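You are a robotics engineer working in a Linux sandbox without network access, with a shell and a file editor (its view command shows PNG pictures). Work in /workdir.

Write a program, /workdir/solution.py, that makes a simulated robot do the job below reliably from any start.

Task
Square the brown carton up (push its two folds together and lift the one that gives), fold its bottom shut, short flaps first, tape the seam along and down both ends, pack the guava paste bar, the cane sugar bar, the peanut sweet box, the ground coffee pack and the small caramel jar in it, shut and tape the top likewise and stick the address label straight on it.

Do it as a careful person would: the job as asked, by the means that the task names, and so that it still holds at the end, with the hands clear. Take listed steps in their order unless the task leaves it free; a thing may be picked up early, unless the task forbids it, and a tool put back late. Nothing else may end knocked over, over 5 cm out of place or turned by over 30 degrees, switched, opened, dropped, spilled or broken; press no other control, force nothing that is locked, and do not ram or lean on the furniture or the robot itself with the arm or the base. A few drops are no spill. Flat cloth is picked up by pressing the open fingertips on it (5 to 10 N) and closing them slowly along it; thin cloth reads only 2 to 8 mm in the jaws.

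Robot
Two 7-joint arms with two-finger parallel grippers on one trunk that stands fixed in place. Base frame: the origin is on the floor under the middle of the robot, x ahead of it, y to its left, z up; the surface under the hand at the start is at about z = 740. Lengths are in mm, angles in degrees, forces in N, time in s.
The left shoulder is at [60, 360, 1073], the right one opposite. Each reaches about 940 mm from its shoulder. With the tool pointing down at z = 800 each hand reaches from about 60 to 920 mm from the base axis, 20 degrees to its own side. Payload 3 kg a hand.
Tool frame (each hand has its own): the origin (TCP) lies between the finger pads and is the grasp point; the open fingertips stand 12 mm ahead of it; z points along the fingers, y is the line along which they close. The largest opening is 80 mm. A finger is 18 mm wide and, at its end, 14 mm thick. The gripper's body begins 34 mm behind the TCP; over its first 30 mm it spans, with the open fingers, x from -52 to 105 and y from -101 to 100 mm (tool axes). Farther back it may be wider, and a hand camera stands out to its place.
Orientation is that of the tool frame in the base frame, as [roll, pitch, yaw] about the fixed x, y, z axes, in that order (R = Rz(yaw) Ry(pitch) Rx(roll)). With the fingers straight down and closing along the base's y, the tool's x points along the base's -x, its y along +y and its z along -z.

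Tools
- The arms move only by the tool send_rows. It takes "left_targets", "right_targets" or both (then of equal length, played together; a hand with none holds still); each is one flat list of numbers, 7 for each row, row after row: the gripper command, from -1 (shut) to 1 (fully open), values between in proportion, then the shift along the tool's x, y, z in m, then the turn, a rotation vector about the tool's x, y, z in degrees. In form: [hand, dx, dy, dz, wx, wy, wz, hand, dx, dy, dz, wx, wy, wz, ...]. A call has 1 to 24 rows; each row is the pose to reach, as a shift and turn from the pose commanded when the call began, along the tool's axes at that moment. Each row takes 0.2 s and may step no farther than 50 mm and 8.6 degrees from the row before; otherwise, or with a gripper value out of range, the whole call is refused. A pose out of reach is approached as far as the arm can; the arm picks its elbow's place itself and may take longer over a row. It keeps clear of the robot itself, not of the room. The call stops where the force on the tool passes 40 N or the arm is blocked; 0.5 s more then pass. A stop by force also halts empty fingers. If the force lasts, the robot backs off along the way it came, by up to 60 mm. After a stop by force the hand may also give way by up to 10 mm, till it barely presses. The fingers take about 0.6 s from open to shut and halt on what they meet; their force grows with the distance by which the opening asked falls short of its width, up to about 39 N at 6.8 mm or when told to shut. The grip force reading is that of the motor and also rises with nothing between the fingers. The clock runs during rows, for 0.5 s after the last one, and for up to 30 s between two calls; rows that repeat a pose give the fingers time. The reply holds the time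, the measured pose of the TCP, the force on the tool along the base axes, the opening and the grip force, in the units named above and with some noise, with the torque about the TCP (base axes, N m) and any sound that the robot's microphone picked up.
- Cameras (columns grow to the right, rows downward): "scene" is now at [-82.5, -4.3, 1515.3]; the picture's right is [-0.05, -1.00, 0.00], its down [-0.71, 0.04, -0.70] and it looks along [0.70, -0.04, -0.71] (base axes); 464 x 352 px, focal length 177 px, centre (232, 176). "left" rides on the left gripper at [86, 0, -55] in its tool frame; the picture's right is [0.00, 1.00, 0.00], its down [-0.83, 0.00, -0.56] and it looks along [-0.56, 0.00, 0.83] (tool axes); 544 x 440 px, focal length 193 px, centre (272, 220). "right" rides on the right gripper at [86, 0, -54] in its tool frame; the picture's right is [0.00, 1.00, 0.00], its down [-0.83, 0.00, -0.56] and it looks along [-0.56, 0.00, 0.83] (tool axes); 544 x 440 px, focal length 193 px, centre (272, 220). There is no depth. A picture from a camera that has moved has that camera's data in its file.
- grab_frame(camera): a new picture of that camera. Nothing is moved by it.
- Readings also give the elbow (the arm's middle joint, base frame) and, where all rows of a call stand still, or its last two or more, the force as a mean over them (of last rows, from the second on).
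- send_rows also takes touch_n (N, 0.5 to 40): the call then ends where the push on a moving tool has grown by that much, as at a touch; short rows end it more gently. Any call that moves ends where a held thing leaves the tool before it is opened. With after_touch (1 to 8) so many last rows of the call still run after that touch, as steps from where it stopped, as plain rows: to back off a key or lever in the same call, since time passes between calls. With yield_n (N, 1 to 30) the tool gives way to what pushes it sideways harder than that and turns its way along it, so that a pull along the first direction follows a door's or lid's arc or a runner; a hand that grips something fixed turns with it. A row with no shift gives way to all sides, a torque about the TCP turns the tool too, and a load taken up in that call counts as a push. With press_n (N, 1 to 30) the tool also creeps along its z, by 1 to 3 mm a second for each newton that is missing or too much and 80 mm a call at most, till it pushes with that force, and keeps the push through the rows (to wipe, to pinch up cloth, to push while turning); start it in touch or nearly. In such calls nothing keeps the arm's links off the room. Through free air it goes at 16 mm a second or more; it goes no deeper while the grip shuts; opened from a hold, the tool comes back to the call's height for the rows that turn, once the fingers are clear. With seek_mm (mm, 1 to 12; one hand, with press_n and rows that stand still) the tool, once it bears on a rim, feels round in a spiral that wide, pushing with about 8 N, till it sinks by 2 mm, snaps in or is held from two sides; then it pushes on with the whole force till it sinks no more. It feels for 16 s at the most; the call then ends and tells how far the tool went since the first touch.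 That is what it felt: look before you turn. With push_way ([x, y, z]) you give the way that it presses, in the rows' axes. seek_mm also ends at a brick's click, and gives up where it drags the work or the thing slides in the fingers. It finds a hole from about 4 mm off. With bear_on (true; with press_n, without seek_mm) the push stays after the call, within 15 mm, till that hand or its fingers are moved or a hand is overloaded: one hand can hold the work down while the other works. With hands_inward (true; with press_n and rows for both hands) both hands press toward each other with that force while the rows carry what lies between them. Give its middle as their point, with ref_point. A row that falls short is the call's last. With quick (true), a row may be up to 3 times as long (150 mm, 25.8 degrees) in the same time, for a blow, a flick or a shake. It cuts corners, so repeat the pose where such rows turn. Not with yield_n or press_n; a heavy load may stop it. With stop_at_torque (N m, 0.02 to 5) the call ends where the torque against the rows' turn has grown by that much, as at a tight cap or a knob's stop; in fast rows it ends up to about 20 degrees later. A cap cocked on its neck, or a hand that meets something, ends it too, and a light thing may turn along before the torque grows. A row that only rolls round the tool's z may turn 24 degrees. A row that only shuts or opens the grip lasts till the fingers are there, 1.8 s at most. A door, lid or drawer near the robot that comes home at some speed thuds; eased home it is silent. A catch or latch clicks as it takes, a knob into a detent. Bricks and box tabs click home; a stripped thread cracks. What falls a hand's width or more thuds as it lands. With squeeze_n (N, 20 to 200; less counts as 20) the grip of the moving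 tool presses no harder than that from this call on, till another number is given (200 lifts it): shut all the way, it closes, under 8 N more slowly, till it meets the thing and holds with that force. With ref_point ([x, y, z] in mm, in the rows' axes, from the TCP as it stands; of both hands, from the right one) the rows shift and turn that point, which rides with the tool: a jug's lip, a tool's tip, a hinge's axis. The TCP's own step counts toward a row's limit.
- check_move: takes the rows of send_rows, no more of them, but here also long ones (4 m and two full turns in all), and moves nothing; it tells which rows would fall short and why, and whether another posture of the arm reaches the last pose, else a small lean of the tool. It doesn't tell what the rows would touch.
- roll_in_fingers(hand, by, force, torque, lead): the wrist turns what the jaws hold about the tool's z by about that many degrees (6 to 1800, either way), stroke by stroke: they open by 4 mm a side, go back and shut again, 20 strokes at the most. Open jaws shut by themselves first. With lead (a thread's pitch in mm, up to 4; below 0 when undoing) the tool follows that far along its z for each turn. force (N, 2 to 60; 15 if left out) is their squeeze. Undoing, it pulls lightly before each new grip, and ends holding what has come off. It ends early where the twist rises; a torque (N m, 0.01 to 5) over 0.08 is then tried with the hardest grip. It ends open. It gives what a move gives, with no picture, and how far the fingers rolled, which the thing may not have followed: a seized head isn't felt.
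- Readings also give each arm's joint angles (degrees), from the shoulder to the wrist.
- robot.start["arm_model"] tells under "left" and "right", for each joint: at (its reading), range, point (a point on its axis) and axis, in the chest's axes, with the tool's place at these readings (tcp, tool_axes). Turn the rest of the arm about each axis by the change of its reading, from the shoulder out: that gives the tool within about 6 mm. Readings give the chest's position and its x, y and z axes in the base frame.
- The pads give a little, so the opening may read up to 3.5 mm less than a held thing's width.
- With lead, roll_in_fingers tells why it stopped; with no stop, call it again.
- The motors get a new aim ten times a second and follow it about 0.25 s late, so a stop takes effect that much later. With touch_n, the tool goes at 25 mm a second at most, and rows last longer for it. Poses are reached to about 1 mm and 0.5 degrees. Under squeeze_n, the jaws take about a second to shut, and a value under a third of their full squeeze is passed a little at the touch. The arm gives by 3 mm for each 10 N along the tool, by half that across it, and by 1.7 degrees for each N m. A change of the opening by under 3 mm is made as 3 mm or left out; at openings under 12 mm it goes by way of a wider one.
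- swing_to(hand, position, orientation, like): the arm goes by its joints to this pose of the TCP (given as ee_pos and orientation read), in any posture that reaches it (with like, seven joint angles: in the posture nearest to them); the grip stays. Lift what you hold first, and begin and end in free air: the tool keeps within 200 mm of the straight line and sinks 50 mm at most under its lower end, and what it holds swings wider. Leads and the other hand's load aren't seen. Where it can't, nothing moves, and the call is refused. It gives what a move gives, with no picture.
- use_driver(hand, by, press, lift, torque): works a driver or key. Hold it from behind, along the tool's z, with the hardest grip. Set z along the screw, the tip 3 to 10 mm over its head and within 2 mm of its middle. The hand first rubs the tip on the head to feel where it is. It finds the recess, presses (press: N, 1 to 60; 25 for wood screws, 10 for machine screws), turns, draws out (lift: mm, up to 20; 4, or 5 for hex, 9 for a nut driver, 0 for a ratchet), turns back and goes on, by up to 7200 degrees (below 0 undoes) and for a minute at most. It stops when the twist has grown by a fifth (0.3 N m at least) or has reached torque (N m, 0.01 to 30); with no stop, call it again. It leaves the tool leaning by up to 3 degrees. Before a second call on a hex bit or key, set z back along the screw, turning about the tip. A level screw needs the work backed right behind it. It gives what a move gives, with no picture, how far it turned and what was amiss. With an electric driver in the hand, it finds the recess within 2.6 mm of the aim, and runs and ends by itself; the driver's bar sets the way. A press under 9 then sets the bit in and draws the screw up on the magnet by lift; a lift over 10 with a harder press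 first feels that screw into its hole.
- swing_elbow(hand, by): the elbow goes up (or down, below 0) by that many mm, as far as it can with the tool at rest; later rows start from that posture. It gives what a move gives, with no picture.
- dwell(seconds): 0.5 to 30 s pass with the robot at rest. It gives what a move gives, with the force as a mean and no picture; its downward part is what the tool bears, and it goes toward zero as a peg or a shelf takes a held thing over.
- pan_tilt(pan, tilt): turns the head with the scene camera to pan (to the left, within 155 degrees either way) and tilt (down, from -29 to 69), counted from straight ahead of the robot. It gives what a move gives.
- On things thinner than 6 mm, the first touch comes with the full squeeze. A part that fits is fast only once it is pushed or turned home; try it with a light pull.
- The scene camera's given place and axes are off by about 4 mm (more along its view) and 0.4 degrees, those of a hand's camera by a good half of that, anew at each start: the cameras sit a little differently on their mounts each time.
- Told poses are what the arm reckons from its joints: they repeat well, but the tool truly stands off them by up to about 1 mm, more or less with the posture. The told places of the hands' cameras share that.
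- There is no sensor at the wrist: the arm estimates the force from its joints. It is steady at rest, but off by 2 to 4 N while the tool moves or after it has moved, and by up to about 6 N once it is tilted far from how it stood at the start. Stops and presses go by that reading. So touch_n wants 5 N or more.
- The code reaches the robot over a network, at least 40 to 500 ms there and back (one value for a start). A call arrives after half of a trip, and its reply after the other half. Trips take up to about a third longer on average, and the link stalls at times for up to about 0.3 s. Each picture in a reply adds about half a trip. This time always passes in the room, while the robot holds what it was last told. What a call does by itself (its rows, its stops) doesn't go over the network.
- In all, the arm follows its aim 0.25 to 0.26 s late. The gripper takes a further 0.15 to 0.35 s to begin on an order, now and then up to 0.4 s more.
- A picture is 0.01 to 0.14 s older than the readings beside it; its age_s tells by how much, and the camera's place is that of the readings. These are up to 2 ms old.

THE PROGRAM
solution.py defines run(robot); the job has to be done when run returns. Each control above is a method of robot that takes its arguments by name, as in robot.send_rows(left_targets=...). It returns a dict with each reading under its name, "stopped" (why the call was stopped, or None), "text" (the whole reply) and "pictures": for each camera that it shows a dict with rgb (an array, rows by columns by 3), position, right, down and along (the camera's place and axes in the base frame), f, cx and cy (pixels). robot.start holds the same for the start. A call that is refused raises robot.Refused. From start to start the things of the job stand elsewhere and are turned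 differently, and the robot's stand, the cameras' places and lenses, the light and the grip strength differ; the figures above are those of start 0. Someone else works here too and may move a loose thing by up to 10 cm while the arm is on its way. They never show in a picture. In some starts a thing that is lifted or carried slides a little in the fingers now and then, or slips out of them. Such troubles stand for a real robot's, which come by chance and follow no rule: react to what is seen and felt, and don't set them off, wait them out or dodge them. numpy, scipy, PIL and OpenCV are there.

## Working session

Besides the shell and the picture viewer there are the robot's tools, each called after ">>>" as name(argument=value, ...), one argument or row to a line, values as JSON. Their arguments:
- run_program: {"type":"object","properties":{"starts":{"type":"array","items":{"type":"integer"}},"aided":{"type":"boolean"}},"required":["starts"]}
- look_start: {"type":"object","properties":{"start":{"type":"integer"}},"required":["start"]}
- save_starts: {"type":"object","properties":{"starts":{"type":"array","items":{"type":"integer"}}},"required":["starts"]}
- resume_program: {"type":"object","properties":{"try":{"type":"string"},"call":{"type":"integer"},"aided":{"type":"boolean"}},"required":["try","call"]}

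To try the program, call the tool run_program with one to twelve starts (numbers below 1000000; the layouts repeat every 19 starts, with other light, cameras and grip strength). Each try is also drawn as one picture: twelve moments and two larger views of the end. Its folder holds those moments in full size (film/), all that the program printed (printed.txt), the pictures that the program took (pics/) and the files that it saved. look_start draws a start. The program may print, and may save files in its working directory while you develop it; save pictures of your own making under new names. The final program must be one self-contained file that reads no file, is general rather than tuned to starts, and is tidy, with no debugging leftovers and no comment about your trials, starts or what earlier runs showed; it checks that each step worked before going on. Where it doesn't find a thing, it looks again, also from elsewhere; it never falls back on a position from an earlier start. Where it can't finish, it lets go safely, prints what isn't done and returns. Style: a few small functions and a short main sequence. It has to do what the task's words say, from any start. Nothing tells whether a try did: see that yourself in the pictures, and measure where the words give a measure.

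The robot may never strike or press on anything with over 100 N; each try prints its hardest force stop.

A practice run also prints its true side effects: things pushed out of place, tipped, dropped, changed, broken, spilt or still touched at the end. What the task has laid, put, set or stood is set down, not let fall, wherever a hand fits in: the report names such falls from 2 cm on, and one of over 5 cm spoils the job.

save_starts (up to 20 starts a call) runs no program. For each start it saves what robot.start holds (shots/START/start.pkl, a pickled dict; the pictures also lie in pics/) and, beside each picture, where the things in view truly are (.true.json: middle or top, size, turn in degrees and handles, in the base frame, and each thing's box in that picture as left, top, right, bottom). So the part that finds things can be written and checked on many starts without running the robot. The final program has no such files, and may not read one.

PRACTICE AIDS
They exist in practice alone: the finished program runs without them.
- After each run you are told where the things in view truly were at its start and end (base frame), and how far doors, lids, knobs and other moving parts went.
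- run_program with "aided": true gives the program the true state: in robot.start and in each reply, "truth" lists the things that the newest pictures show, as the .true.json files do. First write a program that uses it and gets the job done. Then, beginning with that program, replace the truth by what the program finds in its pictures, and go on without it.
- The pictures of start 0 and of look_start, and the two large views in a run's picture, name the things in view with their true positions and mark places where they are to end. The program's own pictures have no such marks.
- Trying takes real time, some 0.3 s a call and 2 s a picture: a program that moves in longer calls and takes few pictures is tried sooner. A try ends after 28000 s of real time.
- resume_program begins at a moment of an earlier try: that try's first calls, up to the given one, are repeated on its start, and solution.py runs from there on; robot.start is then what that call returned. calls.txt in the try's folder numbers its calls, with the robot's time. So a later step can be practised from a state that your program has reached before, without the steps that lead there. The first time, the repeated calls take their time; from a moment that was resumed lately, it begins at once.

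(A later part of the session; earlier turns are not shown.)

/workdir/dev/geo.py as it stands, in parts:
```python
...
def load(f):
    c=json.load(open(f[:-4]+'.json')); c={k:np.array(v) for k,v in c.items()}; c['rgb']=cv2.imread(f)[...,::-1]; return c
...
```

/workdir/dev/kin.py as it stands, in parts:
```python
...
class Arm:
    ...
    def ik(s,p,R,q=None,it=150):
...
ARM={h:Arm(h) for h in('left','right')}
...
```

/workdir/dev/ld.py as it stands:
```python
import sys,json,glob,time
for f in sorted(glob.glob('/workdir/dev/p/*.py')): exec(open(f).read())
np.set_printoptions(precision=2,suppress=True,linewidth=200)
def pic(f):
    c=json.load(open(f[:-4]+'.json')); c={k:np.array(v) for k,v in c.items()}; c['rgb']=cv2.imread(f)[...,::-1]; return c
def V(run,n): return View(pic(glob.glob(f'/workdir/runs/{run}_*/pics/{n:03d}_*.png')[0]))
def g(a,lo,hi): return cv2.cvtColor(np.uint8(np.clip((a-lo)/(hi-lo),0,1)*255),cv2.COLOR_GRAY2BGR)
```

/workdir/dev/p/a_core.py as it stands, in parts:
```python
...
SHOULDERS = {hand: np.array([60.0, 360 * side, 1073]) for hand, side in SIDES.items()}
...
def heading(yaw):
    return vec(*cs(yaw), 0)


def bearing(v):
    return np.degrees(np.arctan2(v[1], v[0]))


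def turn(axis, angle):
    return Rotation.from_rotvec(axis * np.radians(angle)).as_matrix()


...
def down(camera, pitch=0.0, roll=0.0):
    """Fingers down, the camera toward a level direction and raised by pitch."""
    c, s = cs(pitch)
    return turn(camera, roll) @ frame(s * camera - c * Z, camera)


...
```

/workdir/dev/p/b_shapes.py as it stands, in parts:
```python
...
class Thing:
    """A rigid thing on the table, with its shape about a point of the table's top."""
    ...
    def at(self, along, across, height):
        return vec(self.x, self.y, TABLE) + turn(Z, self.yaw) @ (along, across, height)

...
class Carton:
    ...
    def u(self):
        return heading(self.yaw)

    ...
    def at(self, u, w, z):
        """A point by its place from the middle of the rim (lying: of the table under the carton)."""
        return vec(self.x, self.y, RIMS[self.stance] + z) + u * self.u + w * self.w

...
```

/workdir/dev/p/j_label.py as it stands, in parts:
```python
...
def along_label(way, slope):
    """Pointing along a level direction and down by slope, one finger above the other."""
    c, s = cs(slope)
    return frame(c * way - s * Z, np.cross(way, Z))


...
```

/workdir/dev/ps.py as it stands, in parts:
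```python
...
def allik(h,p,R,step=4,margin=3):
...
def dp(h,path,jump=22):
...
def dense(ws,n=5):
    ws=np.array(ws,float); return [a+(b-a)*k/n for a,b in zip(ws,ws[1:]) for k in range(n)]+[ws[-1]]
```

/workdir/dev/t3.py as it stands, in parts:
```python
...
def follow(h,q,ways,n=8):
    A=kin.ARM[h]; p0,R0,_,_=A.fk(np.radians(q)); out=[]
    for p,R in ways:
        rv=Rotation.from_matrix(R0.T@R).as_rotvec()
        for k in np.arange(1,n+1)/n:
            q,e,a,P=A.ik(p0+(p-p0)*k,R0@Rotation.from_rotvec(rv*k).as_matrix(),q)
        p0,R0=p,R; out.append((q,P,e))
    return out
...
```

>>> resume_program(
  try="100_start0",
  call=369,
)

```text
start 0: the program ran to its end; ended at 844 s after 12 calls; force stops 0; side effects: none; picture: runs/101_start0/film.png
truly, at the start (base frame, mm): guava paste bar middle [575.0, 258.0, 756.0], turned -54.0 degrees; brown carton inside top [665.0, 75.0, 828.0], turned -90.0 degrees; cane sugar bar middle [755.0, 309.0, 754.0], turned -83.0 degrees; peanut sweet box middle [847.0, 295.0, 757.0], turned 52.0 degrees; ground coffee pack middle [794.0, 488.0, 759.0], turned 75.0 degrees; small caramel jar middle [665.0, 386.0, 770.0], turned -84.0 degrees; address label middle [695.0, -485.0, 815.0], turned -90.0 degrees; brown carton back bottom flap middle [616.0, -95.0, 752.0], turned to 0.0 degrees (shut 90.0, open 0.0); brown carton right bottom flap middle [620.0, -130.0, 745.0], turned to -0.0 degrees (shut 90.0, open 0.0); brown carton back wall middle [710.0, -95.0, 752.0], turned to 178.0 degrees (shut 90.0, open 0.0); brown carton front bottom flap middle [616.0, 75.0, 742.0], turned to 0.0 degrees (shut 90.0, open 0.0); brown carton left bottom flap middle [620.0, 110.0, 749.0], turned to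 0.0 degrees (shut 90.0, open 0.0); brown carton left wall middle [710.0, 110.0, 749.0], turned to 2.0 degrees (shut 90.0, open 0.0); brown carton back top flap middle [804.0, -95.0, 752.0], turned to 0.0 degrees (shut 90.0, open 0.0); red tape gun middle [724.0, -316.0, 769.0], turned 2.0 degrees; brown carton front top flap middle [804.0, 75.0, 742.0], turned to 0.0 degrees (shut 90.0, open 0.0)
truly, at the end (base frame, mm): brown carton middle [576.0, -98.0, 792.0], turned 132.0 degrees; address label middle [695.0, -485.0, 815.0], turned -90.0 degrees; brown carton right wall middle [557.0, 52.0, 792.0], turned to 88.4 degrees (shut 90.0, open 0.0); brown carton right top flap middle [587.0, 21.0, 839.0], turned to 90.0 degrees (shut 90.0, open 0.0); brown carton right bottom flap middle [587.0, 21.0, 745.0], turned to 89.7 degrees (shut 90.0, open 0.0); brown carton back top flap middle [670.0, -8.0, 843.0], turned to 90.3 degrees (shut 90.0, open 0.0); brown carton front top flap middle [608.0, -69.0, 843.0], turned to 90.3 degrees (shut 90.0, open 0.0); brown carton back wall middle [702.0, 21.0, 792.0], turned to 91.6 degrees (shut 90.0, open 0.0); brown carton left top flap middle [691.0, -98.0, 839.0], turned to 90.0 degrees (shut 90.0, open 0.0); brown carton left wall middle [720.0, -129.0, 792.0], turned to 88.4 degrees (shut 90.0, open 0.0); red tape gun middle [724.0, -295.0, 769.0], turned 2.0 degrees; label feeder middle [721.0, -485.0, 777.0], turned -90.0 degrees
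truly, parts that move: brown carton back bottom flap turns from 90 (shut) to 0 (open) degrees: 0 at the start, 0 to 0 on the way, 0 at the end; brown carton right bottom flap turns from 90 (shut) to 0 (open) degrees: -0 at the start, -0 to 89.7 on the way, 89.7 at the end; brown carton back wall turns from 90 (shut) to 0 (open) degrees: 178 at the start, 91.6 to 178 on the way, 91.6 at the end; brown carton front bottom flap turns from 90 (shut) to 0 (open) degrees: 0 at the start, 0 to 90 on the way, 90 at the end; brown carton left bottom flap turns from 90 (shut) to 0 (open) degrees: 0 at the start, 0 to 0 on the way, 0 at the end; brown carton left wall turns from 90 (shut) to 0 (open) degrees: 2 at the start, 2 to 88.4 on the way, 88.4 at the end; brown carton back top flap turns from 90 (shut) to 0 (open) degrees: 0 at the start, 0 to 90.3 on the way, 90.3 at the end; brown carton front top flap turns from 90 (shut) to 0 (open) degrees: 0 at the start, 0 to 90.3 on the way, 90.3 at the end
```

```bash
cd /workdir/runs/101_start0; cut -c1-200 log.txt; python3 -c "
import cv2,numpy as np
ims=[cv2.imread(f'x{k}.png')[:330] for k in range(3)]
ims=[np.uint8(255*(i/255.)**.65) for i in ims]
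cv2.imwrite('/tmp/u.png',np.hstack(ims))"
```

```text
STEP 99 x n=369 t=824
  370 t827 park>swing l[620 330 1100] F[0 0 -2] w80.0 q[18 1 -15 113 0 66 3]
  371 t829 extra>swing r[760 -297 1000] F[-1 0 1] w39.8 q[4 31 2 85 -1 64 -84]
  372 t831 extra>swing r[759 -264 1013] F[1 0 -2] w39.8 q[-8 42 17 66 5 85 -126]
  373 t832 extra r[759 -265 934] F[1 0 0] w39.8
  375 t836 extra>swing r[575 -268 964] F[0 -1 -2] w39.8 q[2 0 8 142 27 23 -55]
  376 t837 extra r[574 -268 883] F[1 0 -2] w39.8
  378 t840 park>swing r[620 -331 1100] F[0 -1 -2] w39.8 q[8 1 -5 113 0 66 3]
  379 t842 extra>swing l[506 112 1003] F[1 1 0] w80.0 q[8 -8 22 144 22 26 -38]
  380 t843 extra l[505 112 903] F[1 1 1] w80.0
```

View /tmp/u.png

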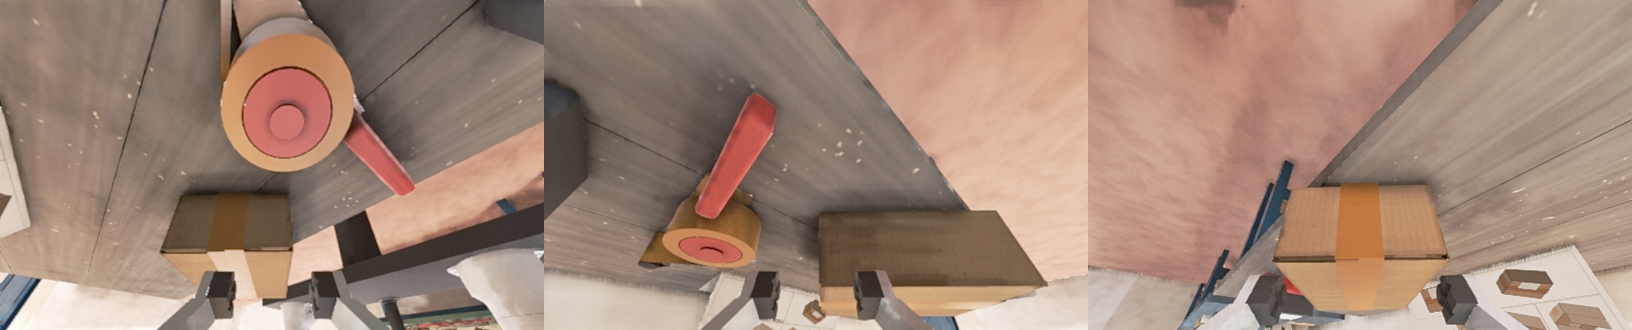

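```bash
cd /workdir/runs/101_start0; python3 -c "
import cv2,numpy as np
a=cv2.imread('x0.png')[180:310,150:310][::-1,::-1]; b=cv2.imread('x1.png')[190:320,230:390][::-1,::-1]; c=cv2.imread('x2.png')[175:305,190:350][::-1,::-1]
ims=[cv2.resize(np.uint8(255*(i/255.)**.6),None,fx=3,fy=3,interpolation=cv2.INTER_CUBIC) for i in (a,b,c)]
cv2.imwrite('/tmp/u.png',np.hstack(ims))"
```

```text
(no output)
```

View /tmp/u.png

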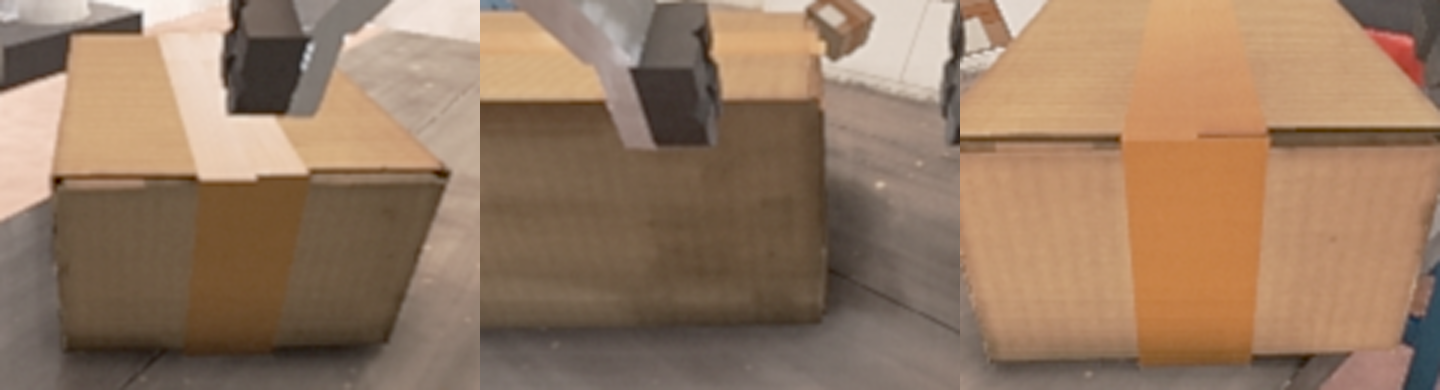

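```bash
cd /workdir/dev; cat e15.py | cut -c1-220; python3 - <<'E'
import json
L=json.load(open('lay.json'))
for k,v in L.items(): print(k,v['label'],v['gun'],end=' | ')
E
```

```text
def lab(b,tag='',cams=('left',)):
    for c in cams: b.snap(c)
    brief(b,tag,'r'); log('    ',[(t['centre'],t['size'],t['yaw'],t['tilt'],t['foot_top_z']) for t in b.last['truth'] if 'address' in t['name']])
def LP(th,d=X): 
    c,s=cs(th); return frame(c*d-s*Z,np.cross(d,Z))
def main(b):
    b.swing('left',(640,150,950),frame((0,-.34,-.94),Y)); b.go(left=(None,None,-1))
    b.go(right=((620,-400,960),LP(55,Y))); b.go(right=((650,-110,900),)); lab(b,'above',('right',))
    F=V(650,-45,754)
    def A(a,r=110): c,s=cs(a); return (F+r*V(0,-c,s),LP(55,Y))
    b.go(right=A(64,120),step=10); lab(b,'pre',('right',))
    for a in (63,45,30,19):
        b.go(right=A(a,110 if a>40 else 108 if a>25 else 106),step=6); lab(b,'a%d'%a,('right',))
    b.go(right=(None,None,-.6)); b.last=b.r.dwell(seconds=1); lab(b,'open',('right','left'))
    b.go(right=(b.cmd['right'][0]+(0,-20,3),),step=4); lab(b,'back20',('right',))
    b.go(right=(b.cmd['right'][0]+(0,-30,10),),step=4); lab(b,'back50',('right',))
    b.go(right=(b.cmd['right'][0]+(0,-30,80),),step=10); lab(b,'off',('right','left'))
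0 [695.0, -485.0, 0.0] [631.0, -337.0, 2.0] | 1 [728.0, -510.0, -15.0] [708.0, -313.0, -5.0] | 2 [695.0, -585.0, 0.0] [631, -437, 2] | 3 [695.0, -535.0, 0.0] [631.0, -387.0, 2.0] | 4 [695.0, -385.0, 0.0] [631.0, -237.0, 2.0] | 5 [665.0, -553.0, -27.0] [671.0, -330.0, -9.0] | 6 [674.0, -577.0, 20.0] [646.0, -390.0, 0.0] | 7 [705.0, -370.0, -25.0] [656.0, -204.0, -8.0] | 8 [880.0, -528.0, 36.0] [711.0, -337.0, 2.0] | 9 [695.0, -435.0, 0.0] [631.0, -287.0, 2.0] | 10 [695.0, -535.0, 0.0] [631.0, -387.0, 2.0] | 11 [737.0, -493.0, -20.0] [649.0, -337.0, -1.0] | 12 [737.0, -512.0, 29.0] [670, -310, 10] | 13 [695.0, -435.0, 0.0] [631.0, -287.0, 2.0] | 14 [660.0, -624.0, 5.0] [651.0, -455.0, 8.0] | 15 [765.0, -436.0, 39.0] [627.0, -242.0, 12.0] | 16 [715.0, -531.0, -10.0] [650, -350, 2] | 17 [695.0, -485.0, 0.0] [631.0, -337.0, 2.0] | 18 [695.0, -485.0, 0.0] [631, -337, 2] | 
```

```bash
cd /workdir/dev; cat > t5.py <<'E'
from t3 import *
L=json.load(open('lay.json')); A=kin.ARM['right']; lo,hi=np.degrees(A.rng.T); print(lo,hi)
for k in '0 1 2 4 5 6 7 8 12 14 15'.split():
    lab=Thing(*L[k]['label'],None); h=heading(lab.yaw); row=[]
    for slope in (40,48):
      for q0 in ([0,20,0,110,0,60,-90],[-25,35,45,120,-30,40,-60],[25,35,-45,120,30,40,-120]):
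        R=along_label(h,slope); p=lab.at(-48,0,86); back=-37*h
        q,_,_,_=A.ik(lab.at(-40,0,220),down(-np.cross(Z,h)),q0)
        o=follow('right',q,[(p+back+60*Z,R),(p+back,R),(p,R),(p+.2*back+77*Z,R),(p+back+140*Z,R)],4)
        m=min(np.minimum(q-lo,hi-q).min() for q,_,_ in o); e=max(e for _,_,e in o)
        row.append((round(m),round(e)))
    print(k,L[k]['label'],row)
E
python3 t5.py
```

```text
[-164.  -99. -164.    6. -164.  -33. -209.] [164.  99. 164. 174. 164. 179. 119.]
0 [695.0, -485.0, 0.0] [(0, 70), (3, 74), (1, 0), (0, 1), (0, 0), (0, 0)]
1 [728.0, -510.0, -15.0] [(0, 74), (5, 120), (5, 108), (1, 0), (1, 0), (0, 0)]
2 [695.0, -585.0, 0.0] [(2, 33), (0, 0), (3, 0), (0, 0), (8, 0), (8, 0)]
4 [695.0, -385.0, 0.0] [(0, 84), (2, 116), (1, 191), (1, 14), (3, 37), (1, 14)]
5 [665.0, -553.0, -27.0] [(0, 81), (15, 0), (1, 72), (0, 4), (9, 0), (0, 3)]
6 [674.0, -577.0, 20.0] [(0, 0), (25, 0), (1, 0), (17, 0), (29, 0), (16, 0)]
7 [705.0, -370.0, -25.0] [(23, 0), (35, 0), (0, 0), (12, 0), (40, 0), (9, 0)]
8 [880.0, -528.0, 36.0] [(13, 96), (18, 0), (6, 108), (14, 101), (28, 0), (6, 97)]
12 [737.0, -512.0, 29.0] [(14, 0), (32, 0), (2, 0), (0, 0), (36, 0), (18, 0)]
14 [660.0, -624.0, 5.0] [(8, 0), (10, 0), (8, 0), (15, 0), (16, 0), (16, 0)]
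15 [765.0, -436.0, 39.0] [(20, 0), (30, 0), (8, 0), (5, 0), (37, 0), (0, 0)]
```

```bash
cd /workdir/dev; cat > t5.py <<'E'
import ps
from t3 import *
L=json.load(open('lay.json')); A=kin.ARM['right']; lo,hi=np.degrees(A.rng.T)
for k in '0 1 2 4 5 6 7 8 11 14 15'.split():
    lab=Thing(*L[k]['label'],None); h=heading(lab.yaw); row=[]
    for g in (-30,0,30,45):
        R=along_label(h,42)@turn(Y,g); p=lab.at(-48,0,86); back=-30*h
        path=[(x,R) for x in ps.dense([p+back+50*Z,p+back,p,p+.2*back+77*Z,p+back+140*Z],2)]
        r=ps.dp('right',path)
        row.append('--' if isinstance(r,str) else f"az{bearing(R[:,2])-bearing(p-SHOULDERS['right']):.0f} m{r[0]:.0f} {np.int32(r[1][4])}")
    print(k,*row,sep=' | ')
E
python3 t5.py
```

```text
0 | az50 m31 [ -82   63   64  129   25    0 -174] | az12 m20 [  89  -77 -112  123 -141   30  -22] | az-26 m28 [ -17   28    8  124 -133   34   38] | az-41 m40 [  40   42  -47  121 -105   24   42]
1 | az35 m27 [ -76   71   52  104 -125   -5  -22] | az-3 m19 [  60   78  -68  119  142   39 -166] | az-40 m46 [ -41   39   36  118 -117   54   22] | az-56 m50 [ -39   46   42  114 -111   76   18]
2 | az59 m37 [  93  -62 -119  120   17   13 -170] | az21 m27 [  88  -72 -118  113 -133   15  -30] | az-17 m17 [ -53   36   33  120 -143   36   26] | az-32 m37 [  24   42  -42  116 -122   22   50]
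4 | az40 m27 [ -73   71   53  116 -112   -5  -42] | az2 m16 [  98  -76 -111  129 -146   40  -10] | az-35 m39 [  46   39  -45  122 -117   16   54] | az-51 m39 [ 65  57 -62 124 -70  12  26]
5 | az28 m19 [  47   59  -65  132  142   67 -186] | az-10 m19 [  95  -56 -117  129 -143   43   18] | az-48 m39 [ 43  48 -57 124 -80  11  34] | az-63 m45 [ -51   49   52  120 -109   88   22]
6 | az80 m35 [  93  -62 -122  111    7   38 -174] | az42 m32 [  89  -66 -126  120  -72    0 -102] | az4 m8 [  76  -90 -109  125 -155   41  -42] | --
7 | az12 m10 [  63   52  -59  128  151   45 -186] | az-26 m37 [ -27   32   29  123 -126   34   46] | az-64 m47 [ 53  44 -46 119 -55  29  18] | az-79 m58 [ 15  39   0 107 -70  68  22]
8 | -- | az50 m32 [ -47   67   42   77   14   23 -174] | az12 m28 [ -42   70   31   64 -128   -4  -26] | az-3 m8 [ -56   76   55   79 -153   26  -22]
11 | az28 m23 [  47   63  -64  122  140   65 -182] | az-10 m23 [ -70   58   59  118 -139   39   14] | az-47 m49 [ -36   40   35  115 -110   58   22] | az-63 m54 [ 23  42 -25 109 -73  45  18]
14 | az69 m36 [  86  -62 -120  118   10   24 -170] | az31 m34 [  88  -65 -126  111 -126    1  -38] | az-7 m7 [  86  -62 -116  126 -154   44   -6] | az-22 m18 [ -16   30   -5  123 -142   37   42]
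15 | az86 m32 [ -61   66   53   91    6   51 -174] | az48 m38 [ -65   60   55  114    4    4 -170] | az10 m14 [ -78   83   67  109 -148   27  -42] | --
```

```bash
cd /workdir/dev; cat > t5.py <<'E'
import ps
from t3 import *
L=json.load(open('lay.json')); A=kin.ARM['right']; lo,hi=np.degrees(A.rng.T)
def nearest(h,p,R,like):
    Q=ps.allik(h,p,R,3,5)
    return Q[np.linalg.norm(Q-like,axis=1).argmin()] if len(Q) else None
for k in '0 1 2 4 5 6 7 8 11 12 14 15 16'.split():
    lab=Thing(*L[k]['label'],None); h=heading(lab.yaw); row=[]
    R=along_label(h,42); p=lab.at(-48,0,86); back=-32*h
    for like in ([-80,70,65,120,-135,30,-25],[-60,60,60,120,-135,30,0],[-40,45,40,122,-135,35,20]):
        q=nearest('right',p+back+80*Z,R,like)
        o=follow('right',q,[(x,R) for x in (p+back,p,p+.2*back+77*Z,p+back+140*Z)],6)
        m=min(np.minimum(q-lo,hi-q).min() for q,_,_ in o); e=max(e for _,_,e in o)
        row.append(f'm{m:.0f} e{e:.0f} {np.int32(o[1][0])}')
    print(k,*row,sep=' | ')
E
python3 t5.py
```

```text
0 | m19 e0 [ -89   75   66  123 -142   28  -19] | m13 e0 [ -80   61   59  120 -147   20    0] | m3 e0 [ -71   50   52  117 -157   14   20]
1 | m19 e0 [ -82   72   67  120 -142   41   -3] | m19 e0 [ -74   58   58  118 -142   32   10] | m14 e0 [ -57   44   42  114 -146   21   31]
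2 | m27 e0 [ -90   71   60  113 -133   15  -29] | m16 e0 [ -82   61   53  109 -143    7   -8] | m5 e0 [ -77   56   50  107 -155    4    8]
4 | m15 e0 [ -81   76   68  129 -146   40   -9] | m13 e0 [ -73   60   62  126 -147   32    6] | m7 e0 [ -60   45   51  123 -154   23   29]
5 | m18 e0 [ -88   63   66  130 -144   47   11] | m19 e0 [ -83   54   61  129 -143   42   19] | m16 e0 [ -60   35   40  125 -145   28   43]
6 | m3 e0 [ -73   59   42   97 -145  -18  -16] | m4 e0 [ -74   59   43   97 -148  -18  -13] | m4 e0 [ -74   60   44   96 -152  -18   -9]
7 | m25 e0 [ -67   68   69  129 -138   65   17] | m30 e0 [ -59   54   62  127 -133   56   26] | m35 e0 [ -43   38   46  125 -128   42   38]
8 | m3 e0 [ -64   95   75   74  -57   34 -136] | m3 e0 [ -64   95   75   74  -57   34 -136] | m3 e0 [ -64   95   75   74  -57   34 -136]
11 | m20 e0 [ -78   72   67  120 -141   47    2] | m22 e0 [ -70   58   59  118 -139   39   13] | m21 e0 [ -51   42   39  114 -140   26   33]
12 | m12 e0 [ -88   86   66  111  -81   19 -106] | m12 e0 [ -88   86   66  111  -81   19 -106] | m12 e0 [ -88   86   66  111  -81   19 -106]
14 | m14 e0 [ -88   62   51  109 -133   -1  -28] | m14 e0 [ -84   59   49  106 -147   -3   -9] | m6 e0 [ -83   58   49  105 -155   -4    0]
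15 | m2 e0 [ -82   96   73  106  -82   30 -114] | m2 e0 [ -82   96   73  106  -82   30 -114] | m2 e0 [ -82   96   73  106  -82   30 -114]
16 | m19 e0 [ -87   75   67  120 -142   35  -13] | m16 e0 [ -79   61   59  117 -144   26    3] | m7 e0 [ -65   47   46  113 -152   17   27]
```

```bash
cd /workdir/dev; cat > t5.py <<'E'
import ps
from t3 import *
L=json.load(open('lay.json')); A=kin.ARM['right']; lo,hi=np.degrees(A.rng.T)
def nearest(h,p,R,like):
    Q=ps.allik(h,p,R,3,5)
    return Q[np.linalg.norm(Q-like,axis=1).argmin()] if len(Q) else None
for k in '0 1 2 4 5 6 7 8 11 12 14 15'.split():
    lab=Thing(*L[k]['label'],None); h=heading(lab.yaw); row=[]
    R=along_label(h,42); p=lab.at(-48,0,86); back=-32*h
    for like in ([-80,70,65,120,-135,30,-25],[-60,62,52,105,0,20,-170],[-75,65,60,110,-20,20,-150]):
        q=nearest('right',p-45*h+160*Z,R,like)
        o=follow('right',q,[(x,R) for x in (p-45*h+120*Z,p+back,p,p+.2*back+77*Z,p+back+140*Z)],6)
        m=min(np.minimum(q-lo,hi-q).min() for q,_,_ in o); e=max(e for _,_,e in o)
        row.append(f'm{m:.0f} e{e:.0f} {np.int32(o[2][0])}')
    print(k,round(lab.yaw-bearing(p-SHOULDERS['right'])),*row,sep=' | ')
E
python3 t5.py
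```

```text
0 | 12 | m14 e0 [ -82   63   60  120 -146   21   -3] | m0 e47 [ -42   37   25  136  -12  -32 -105] | m0 e48 [ -42   36   24  136  -13  -32 -104]
1 | -3 | m19 e0 [ -82   73   67  120 -142   41   -4] | m0 e46 [ -6  39  -5 127   1 -32 -85] | m0 e46 [ -6  39  -5 127   1 -32 -85]
2 | 21 | m22 e0 [ -86   65   57  111 -138   11  -19] | m2 e0 [ -73   56   54  128   15  -28 -156] | m3 e0 [ -67   51   45  129    0  -27 -138]
4 | 2 | m15 e0 [ -81   75   68  129 -146   40   -9] | m0 e72 [ -36   26   38  144   21  -32 -118] | m0 e144 [ 15  22 -26 142 -30 -32 -63]
5 | -10 | m19 e0 [ -75   45   54  127 -143   35   29] | m0 e96 [  5  29 -14 140  24 -32 -91] | m0 e96 [  5  29 -14 140  24 -32 -91]
6 | 42 | m1 e0 [ -83   56   62  124   48   -5 -206] | m1 e0 [ -83   56   62  124   48   -5 -206] | m1 e0 [ -83   56   62  124   48   -5 -206]
7 | -26 | m27 e0 [ -64   63   67  128 -136   62   21] | m1 e0 [-140  -43  152  131   34  -29  -75] | m3 e0 [-133  -46  143  132   23  -27  -62]
8 | 50 | m0 e0 [ -64   98   79   73  -63   37 -134] | m28 e0 [ -51   70   47   78    3   22 -167] | m20 e0 [ -57   78   57   77  -21   24 -152]
11 | -10 | m20 e0 [ -78   72   67  120 -142   48    1] | m0 e15 [ 15  43 -25 126   0 -32 -66] | m0 e15 [ 15  43 -25 126   0 -32 -66]
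12 | 44 | m30 e0 [ -79   68   55  115  -49    3 -124] | m32 e0 [ -73   59   55  119    2   -1 -165] | m32 e0 [ -75   62   54  118  -21    0 -146]
14 | 31 | m16 e0 [ -86   60   50  107 -141   -3  -17] | m3 e0 [-63  45  23 123 -54 -27 -89] | m3 e0 [-63  45  23 123 -54 -27 -89]
15 | 48 | m5 e0 [ -81   93   71  107  -79   27 -115] | m38 e0 [ -65   61   55  114    2    4 -168] | m33 e0 [ -69   66   56  113  -23    5 -148]
```

```bash
cd /workdir/dev; cat > t5.py <<'E'
import ps
from t3 import *
L=json.load(open('lay.json')); A=kin.ARM['right']; lo,hi=np.degrees(A.rng.T)
for k in '6 12 14 2'.split():
    lab=Thing(*L[k]['label'],None); h=heading(lab.yaw); row=[]
    R=along_label(h,42); p=lab.at(-48,0,86); back=-32*h
    for H in (150,100):
      Q=ps.allik('right',p-40*h+H*Z,R,12,5)
      for q in Q:
        if q[1]<0 or q[0]>0: continue
        o=follow('right',q,[(x,R) for x in (p+back,p,p+.2*back+77*Z,p+back+140*Z)],4)
        m=min(np.minimum(q-lo,hi-q).min() for q,_,_ in o); e=max(e for _,_,e in o)
        if m>10: print(k,H,np.int32(q),round(m),round(e))
E
python3 t5.py
```

```text
12 150 [ -87   34   69  126   34   13 -180] 18 0
12 150 [ -90   39   72  127   17   11 -168] 32 0
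12 150 [ -93   44   73  128    1   10 -156] 32 0
12 150 [ -94   48   73  128  -14   11 -144] 32 0
12 150 [ -96   54   74  126  -30   13 -132] 34 0
12 150 [ -98   62   76  124  -48   18 -120] 29 0
12 100 [ -84   42   65  126   27    7 -180] 22 0
12 100 [ -86   46   67  127   11    6 -168] 32 0
12 100 [ -88   49   67  128   -3    6 -156] 32 0
12 100 [ -90   53   67  127  -19    6 -144] 32 0
12 100 [ -92   57   67  126  -35    9 -132] 33 0
12 100 [ -95   64   70  123  -52   13 -120] 28 0
12 100 [ -99   81   77  121  -75   28 -108] 11 0
14 150 [ -89   31   49  115 -128  -19  -12] 15 0
14 150 [ -91   34   53  113 -141  -17    0] 13 0
14 150 [-98  43  76 112 146 -17  72] 16 0
14 150 [-99  45  80 114 134 -18  84] 16 0
14 100 [ -99   39   61  140  -28  -12 -120] 11 0
14 100 [ -95   41   52  124 -103  -10  -48] 29 0
14 100 [ -93   41   51  121 -114  -11  -36] 10 0
14 100 [ -93   41   51  118 -125  -11  -24] 14 0
14 100 [ -92   42   53  115 -136  -11  -12] 15 0
14 100 [-94  44  70 114 144 -11  72] 16 0
14 100 [-95  45  72 116 133 -11  84] 16 0
14 100 [-95  44  74 119 122 -11  96] 14 0
2 150 [ -93   34   60  123 -112   -4  -24] 24 0
2 150 [ -90   32   57  120 -122   -7  -12] 20 0
2 150 [ -87   31   55  118 -132   -8    0] 15 0
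2 150 [-84  30  67 114 151  -9  84] 11 0
2 150 [-85  30  69 116 140  -8  96] 17 0
2 150 [-85  29  70 118 130  -8 108] 10 0
2 100 [ -96   49   64  123 -123    5  -24] 24 0
2 100 [ -92   44   60  120 -131    1  -12] 20 0
2 100 [ -89   41   57  118 -139   -1    0] 13 0
2 100 [-77  31  57 116 150  -3  84] 11 0
2 100 [-76  29  57 118 141  -1  96] 16 0
2 100 [-72  26  54 120 132   0 108] 12 0
```

```bash
cd /workdir/dev; wc -l p/*.py; cat p/a_core.py p/b_shapes.py
```

```text
  201 p/a_core.py
  142 p/b_shapes.py
  116 p/c_see.py
   98 p/d_bench.py
  135 p/e_square.py
   99 p/f_flaps.py
  146 p/g_tape.py
   67 p/h_flip.py
   84 p/i_pack.py
   57 p/j_label.py
   33 p/k_main.py
 1178 total
"""Make up a carton, pack it, tape it shut and label it with a two-armed robot.

Lengths are in mm, angles in degrees and forces in N, in the robot's base frame.
A way point is (position, rotation, jaw opening); a None or missing entry stays as it is.
"""
from collections import namedtuple
from dataclasses import dataclass, replace
from functools import partial
from itertools import product

import cv2
import numpy as np
from scipy.ndimage import binary_erosion, binary_fill_holes
from scipy.spatial.transform import Rotation

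X, Y, Z = np.eye(3)
TABLE = 740.0
SIDES = {"left": 1, "right": -1}
SHOULDERS = {hand: np.array([60.0, 360 * side, 1073]) for hand, side in SIDES.items()}


class Failed(Exception):
    """A step did not work."""


class Slipped(Failed):
    """The thing in the jaws has left them."""


def require(condition, complaint):
    if not condition:
        raise Failed(complaint)


# ---------------------------------------------------------------- geometry

def vec(*values):
    return np.array(values, float)


def unit(v):
    return v / np.linalg.norm(v)


def cs(angle):
    return np.cos(np.radians(angle)), np.sin(np.radians(angle))


def heading(yaw):
    return vec(*cs(yaw), 0)


def bearing(v):
    return np.degrees(np.arctan2(v[1], v[0]))


def turn(axis, angle):
    return Rotation.from_rotvec(axis * np.radians(angle)).as_matrix()


def frame(z, x):
    """Axes with that z, and x as near to the given one as it can be."""
    z = unit(z)
    x = unit(x - z * (x @ z))
    return np.column_stack([x, np.cross(z, x), z])


def down(camera, pitch=0.0, roll=0.0):
    """Fingers down, the camera toward a level direction and raised by pitch."""
    c, s = cs(pitch)
    return turn(camera, roll) @ frame(s * camera - c * Z, camera)


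def raised(point, height):
    return (point[0] + height * Z, *point[1:])


def steps(start, end, step):
    return np.linspace(start, end, int(np.ceil(abs(end - start) / step)) + 1)


# ---------------------------------------------------------------- the arms

class Arms:
    """Leads the hands through way points and keeps the newest readings."""

    def __init__(self, robot):
        self.robot, self.last, self.sounds = robot, robot.start, []
        self.aim = {hand: (*self.pose(hand), 0 if self.last[hand + "_finger_force"] > 8
                           else self.width(hand)) for hand in SIDES}

    def pose(self, hand):
        angles = self.last[hand + "_orientation"]
        return (vec(*self.last[hand + "_ee_pos"]),
                Rotation.from_euler("xyz", angles, degrees=True).as_matrix())

    def force(self, hand):
        return vec(*self.last[hand + "_force"])

    def width(self, hand):
        return min(80.0, self.last[hand + "_width"])

    def call(self, tool, hands, **arguments):
        """Use a tool that moves. True if it ended at a touch that was asked for."""
        self.last = getattr(self.robot, tool)(**arguments)
        text, stopped = self.last["text"], self.last["stopped"] or ""
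        for line in text.splitlines():
            if line.startswith("heard:"):
                self.sounds += line[6:].replace(",", " ").split()
        for hand in hands:
            self.aim[hand] = (*self.pose(hand), self.aim[hand][2])
        if "left the tool" in stopped:
            raise Slipped("it slipped out of the fingers")
        if "as much as was asked" in stopped:
            return True
        require(not stopped, stopped)
        require("out of reach" not in text, "a pose was out of reach")
        return False

    def play(self, paths, **options):
        """Send way points, one for each row, as one call."""
        before = dict(self.aim)
        for hand, path in paths.items():
            origin, axes, _ = before[hand]
            options[hand + "_targets"] = [round(float(value), 6) for p, R, opening in path for value in (
                opening / 40 - 1, *axes.T @ (p - origin) / 1000,
                *Rotation.from_matrix(axes.T @ R).as_rotvec(degrees=True))]
            self.aim[hand] = path[-1]
        if self.call("send_rows", paths, **options):
            return True
        for hand, path in paths.items():
            p, R, opening = path[-1]
            there, force = self.pose(hand)[0], self.force(hand)
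            if "press_n" in options:
                way = before[hand][1] @ options.get("push_way", Z)
                self.aim[hand] = (there + way * max(0, -force @ way) / 2.7, R, opening)
            elif np.linalg.norm(there - p) < 15 and (
                    np.linalg.norm(p - before[hand][0]) < 60 or np.linalg.norm(force) > 5):
                self.aim[hand] = path[-1]
        return False

    def move(self, left=None, right=None, step=35.0, swivel=7.5, **options):
        """Go through way points in straight lines, step and swivel being the most for a row."""
        goals = {hand: way if isinstance(way, list) else [way]
                 for hand, way in (("left", left), ("right", right)) if way is not None}
        paths = {hand: [self.aim[hand]] for hand in goals}
        for i in range(max(map(len, goals.values()))):
            legs = {}
            for hand, way in goals.items():
                start, given = paths[hand][-1], (*way[min(i, len(way) - 1)], None, None)
                p, R, opening = (old if new is None else new for old, new in zip(start, given))
                legs[hand] = (start, p - start[0], Rotation.from_matrix(start[1].T @ R).as_rotvec(), opening)
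            rows = int(np.ceil(max(max(1, np.linalg.norm(shift) / step, np.degrees(np.linalg.norm(spin)) / swivel)
                                   for _, shift, spin, _ in legs.values()) - 1e-6))
            for (hand, (start, shift, spin, opening)), k in product(legs.items(), np.arange(1, rows + 1) / rows):
                paths[hand].append((start[0] + k * shift, start[1] @ Rotation.from_rotvec(k * spin).as_matrix(), opening))
        return any(self.play({hand: path[i:i + 24] for hand, path in paths.items()}, **options)
                   for i in range(1, len(paths[hand]), 24))

    def shift(self, hand, by, **options):
        return self.move(**{hand: (self.aim[hand][0] + by,)}, **options)

    def grip(self, hand, opening):
        self.move(**{hand: [(None, None, opening)] * 5})

    def press(self, hand, force, way, rows=8, **options):
        """Creep along a direction until the hand pushes with that force."""
        self.move(**{hand: [self.aim[hand]] * rows}, **self.pushing(hand, force, way), **options)

    def rub(self, hand, by, force, way, **options):
        """Shift the hand while it pushes along another direction."""
        self.shift(hand, by, **self.pushing(hand, force, way), **options)

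    def pushing(self, hand, force, way):
        return dict(press_n=force, push_way=(self.aim[hand][1].T @ way).tolist())

    def swing(self, hand, position, rotation, like=None):
        """Go to a pose in free air by the joints, which also puts the elbow up again."""
        if like is None:
            wrist = position - 200 * rotation[:, 2] - SHOULDERS[hand]
            azimuth = -SIDES[hand] * bearing(wrist)
            last = azimuth + SIDES[hand] * bearing(-rotation[:, 0])
            like = [azimuth, 25, 0, 105, 0, 60, (last + 225) % 360 - 225]
        angles = Rotation.from_matrix(rotation).as_euler("xyz", degrees=True)
        target = dict(hand=hand, position=position.tolist(), orientation=angles.tolist(),
                      like=[float(value) for value in like])
        try:
            self.call("swing_to", [hand], **target)
        except self.robot.Refused:
            between = (self.aim[hand][0] + position) / 2
            self.move(**{hand: (vec(*between[:2], max(between[2], position[2]) + 80),)})
            self.call("swing_to", [hand], **target)

    def elbow(self, hand, height):
        self.call("swing_elbow", [], hand=hand, by=float(height - self.last[hand + "_elbow"][2]))

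    def park(self, *hands):
        for hand in hands or SIDES:
            self.swing(hand, vec(620, 330 * SIDES[hand], 1100), down(-X))


# ---------------------------------------------------------------- shapes

Block = namedtuple("Block", "middle half axes")
CORNERS = np.array(list(product((-1, 1), repeat=3)), float)


def block(middle, size, axes=np.eye(3)):
    return Block(vec(*middle), vec(*size) / 2, axes)


def drum(middle, diameter, height):
    return [block(middle, (diameter, 0.27 * diameter, height), turn(Z, a)) for a in range(0, 180, 30)]


def placed(blocks, origin, axes):
    return [Block(origin + axes @ b.middle, b.half, axes @ b.axes) for b in blocks]


def corners(b):
    return b.middle + (CORNERS * b.half) @ b.axes.T


def skin(b, spacing=12):
    """Points spread over a block's faces."""
    grid = np.array(list(product(*(steps(-h, h, spacing) for h in b.half))))
    return b.middle + grid[np.isclose(abs(grid), b.half).any(1)] @ b.axes.T


def gap(points, blocks):
    """The least distance from points to blocks, below 0 where they enter one."""
    beyond = [abs((points - b.middle) @ b.axes) - b.half for b in blocks]
    return min(((np.linalg.norm(np.maximum(d, 0), axis=1) + np.minimum(d.max(1), 0)).min() for d in beyond),
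               default=np.inf)


HAND = np.vstack([skin(b) for b in (
    block((0, 0, -72), (56, 200, 76)), block((-37, 0, -63), (30, 30, 43)),
    block((88, 0, -63), (33, 20, 43)), block((0, 0, -180), (90, 90, 140)))])
FINGER = skin(block((0, 0, -11), (18, 14, 46)), 8)


def room(way, blocks):
    """How far a hand keeps from blocks at these way points."""
    return min(gap(np.vstack([HAND, FINGER + (opening / 2 + 7) * Y, FINGER - (opening / 2 + 7) * Y]) @ R.T + p, blocks)
               for p, R, opening in way)


def roomiest(options, clearance, enough):
    """The first option that leaves room enough, else the one that leaves most."""
    return max(options, key=lambda option: min(enough, clearance(option)))


def nearest_first(wanted, low, high, step=5):
    return sorted(steps(low, high, step), key=lambda value: abs(value - wanted))


@dataclass(frozen=True)
class Thing:
    """A rigid thing on the table, with its shape about a point of the table's top."""
    x: float
    y: float
    yaw: float
    shape: list

    def at(self, along, across, height):
        return vec(self.x, self.y, TABLE) + turn(Z, self.yaw) @ (along, across, height)

    def blocks(self):
        return placed(self.shape, self.at(0, 0, 0), turn(Z, self.yaw))


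END, SIDE, WALL, FLAP, CARD = 122.0, 86.5, 101.0, 85.0, 4.0
RIMS = {"lying": TABLE, "bottom up": TABLE + FLAP + WALL + 1, "upright": TABLE + WALL + 2}


@dataclass(frozen=True)
class Carton:
    """The carton. Standing, u runs along its seam and w to the left of that; lying, u runs through it.

    corner is the angle between its walls. near and far (short), left and right (long) are the
    angles of the upper flaps: 0 straight up, 90 shut, below 0 spread outward.
    """
    x: float
    y: float
    yaw: float
    stance: str
    corner: float = 90.0
    near: float = 0.0
    far: float = 0.0
    left: float = 0.0
    right: float = 0.0

    @property
    def u(self):
        return heading(self.yaw)

    @property
    def w(self):
        return heading(self.yaw + 90)

    @property
    def across(self):
        """From the middle to the left wall's middle."""
        return SIDE * heading(self.yaw + self.corner)

    def at(self, u, w, z):
        """A point by its place from the middle of the rim (lying: of the table under the carton)."""
        return vec(self.x, self.y, RIMS[self.stance] + z) + u * self.u + w * self.w

    def blocks(self):
        across = heading(self.corner)
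        depth = WALL + (0 if self.stance == "upright" else FLAP)
        parts = [block((0, 0, 2 - depth), (2 * END, 2 * SIDE, CARD))] if self.stance == "upright" else []
        for foot, along, half, sunk, angle in (
                (-END * X, across, SIDE, CARD, self.near), (END * X, -across, SIDE, CARD, self.far),
                (SIDE * across, X, END, 0, self.left), (-SIDE * across, -X, END, 0, self.right)):
            wall = frame(Z, along)
            flap = turn(along, angle) @ wall
            parts += [block(foot - depth / 2 * Z, (2 * half, CARD, depth), wall),
                      block(foot - sunk * Z + FLAP / 2 * flap[:, 2], (2 * half - 6, CARD, FLAP), flap)]
        if self.stance == "lying":
            return placed(parts, self.at(-WALL / 2, 0, 4 + SIDE * across[1]), frame(-self.u, -self.w))
        return placed(parts, self.at(0, 0, 0), turn(Z, self.yaw))


def bar(length, width, height):
    return [block((0, 0, height / 2), (length, width, height))]


GUN, LABEL = "tape gun", "address label"
COFFEE, PEANUT, GUAVA = "ground coffee pack", "peanut sweet box", "guava paste bar"
CANE, JAR = "cane sugar bar", "small caramel jar"
GOODS = {COFFEE: (95, 52, 38), PEANUT: (90, 45, 34), GUAVA: (95, 48, 32), CANE: (85, 50, 28), JAR: (52, 52, 60)}
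HANDLE = block((4, 0, 29), (124, 22, 28))
PAPER = block((0, 0, 75), (114, 76, 0.4))
SOLID = {**{name: bar(*size) for name, size in GOODS.items()}, JAR: drum((0, 0, 30), 52, 60),
         GUN: [HANDLE, *drum((129.5, 29.5, 29), 108, 58), block((155, -15, 29), (180, 54, 58))],
         LABEL: [PAPER, block((26, 0, 37.5), (118, 120, 75))]}
COLOURED = {**SOLID, CANE: [block((0, 0, 26), (85, 50, 4))], JAR: drum((0, 0, 56), 50, 8), LABEL: [PAPER],
            GUN: [HANDLE, *drum((129.5, 29.5, 56), 76, 4)]}
```

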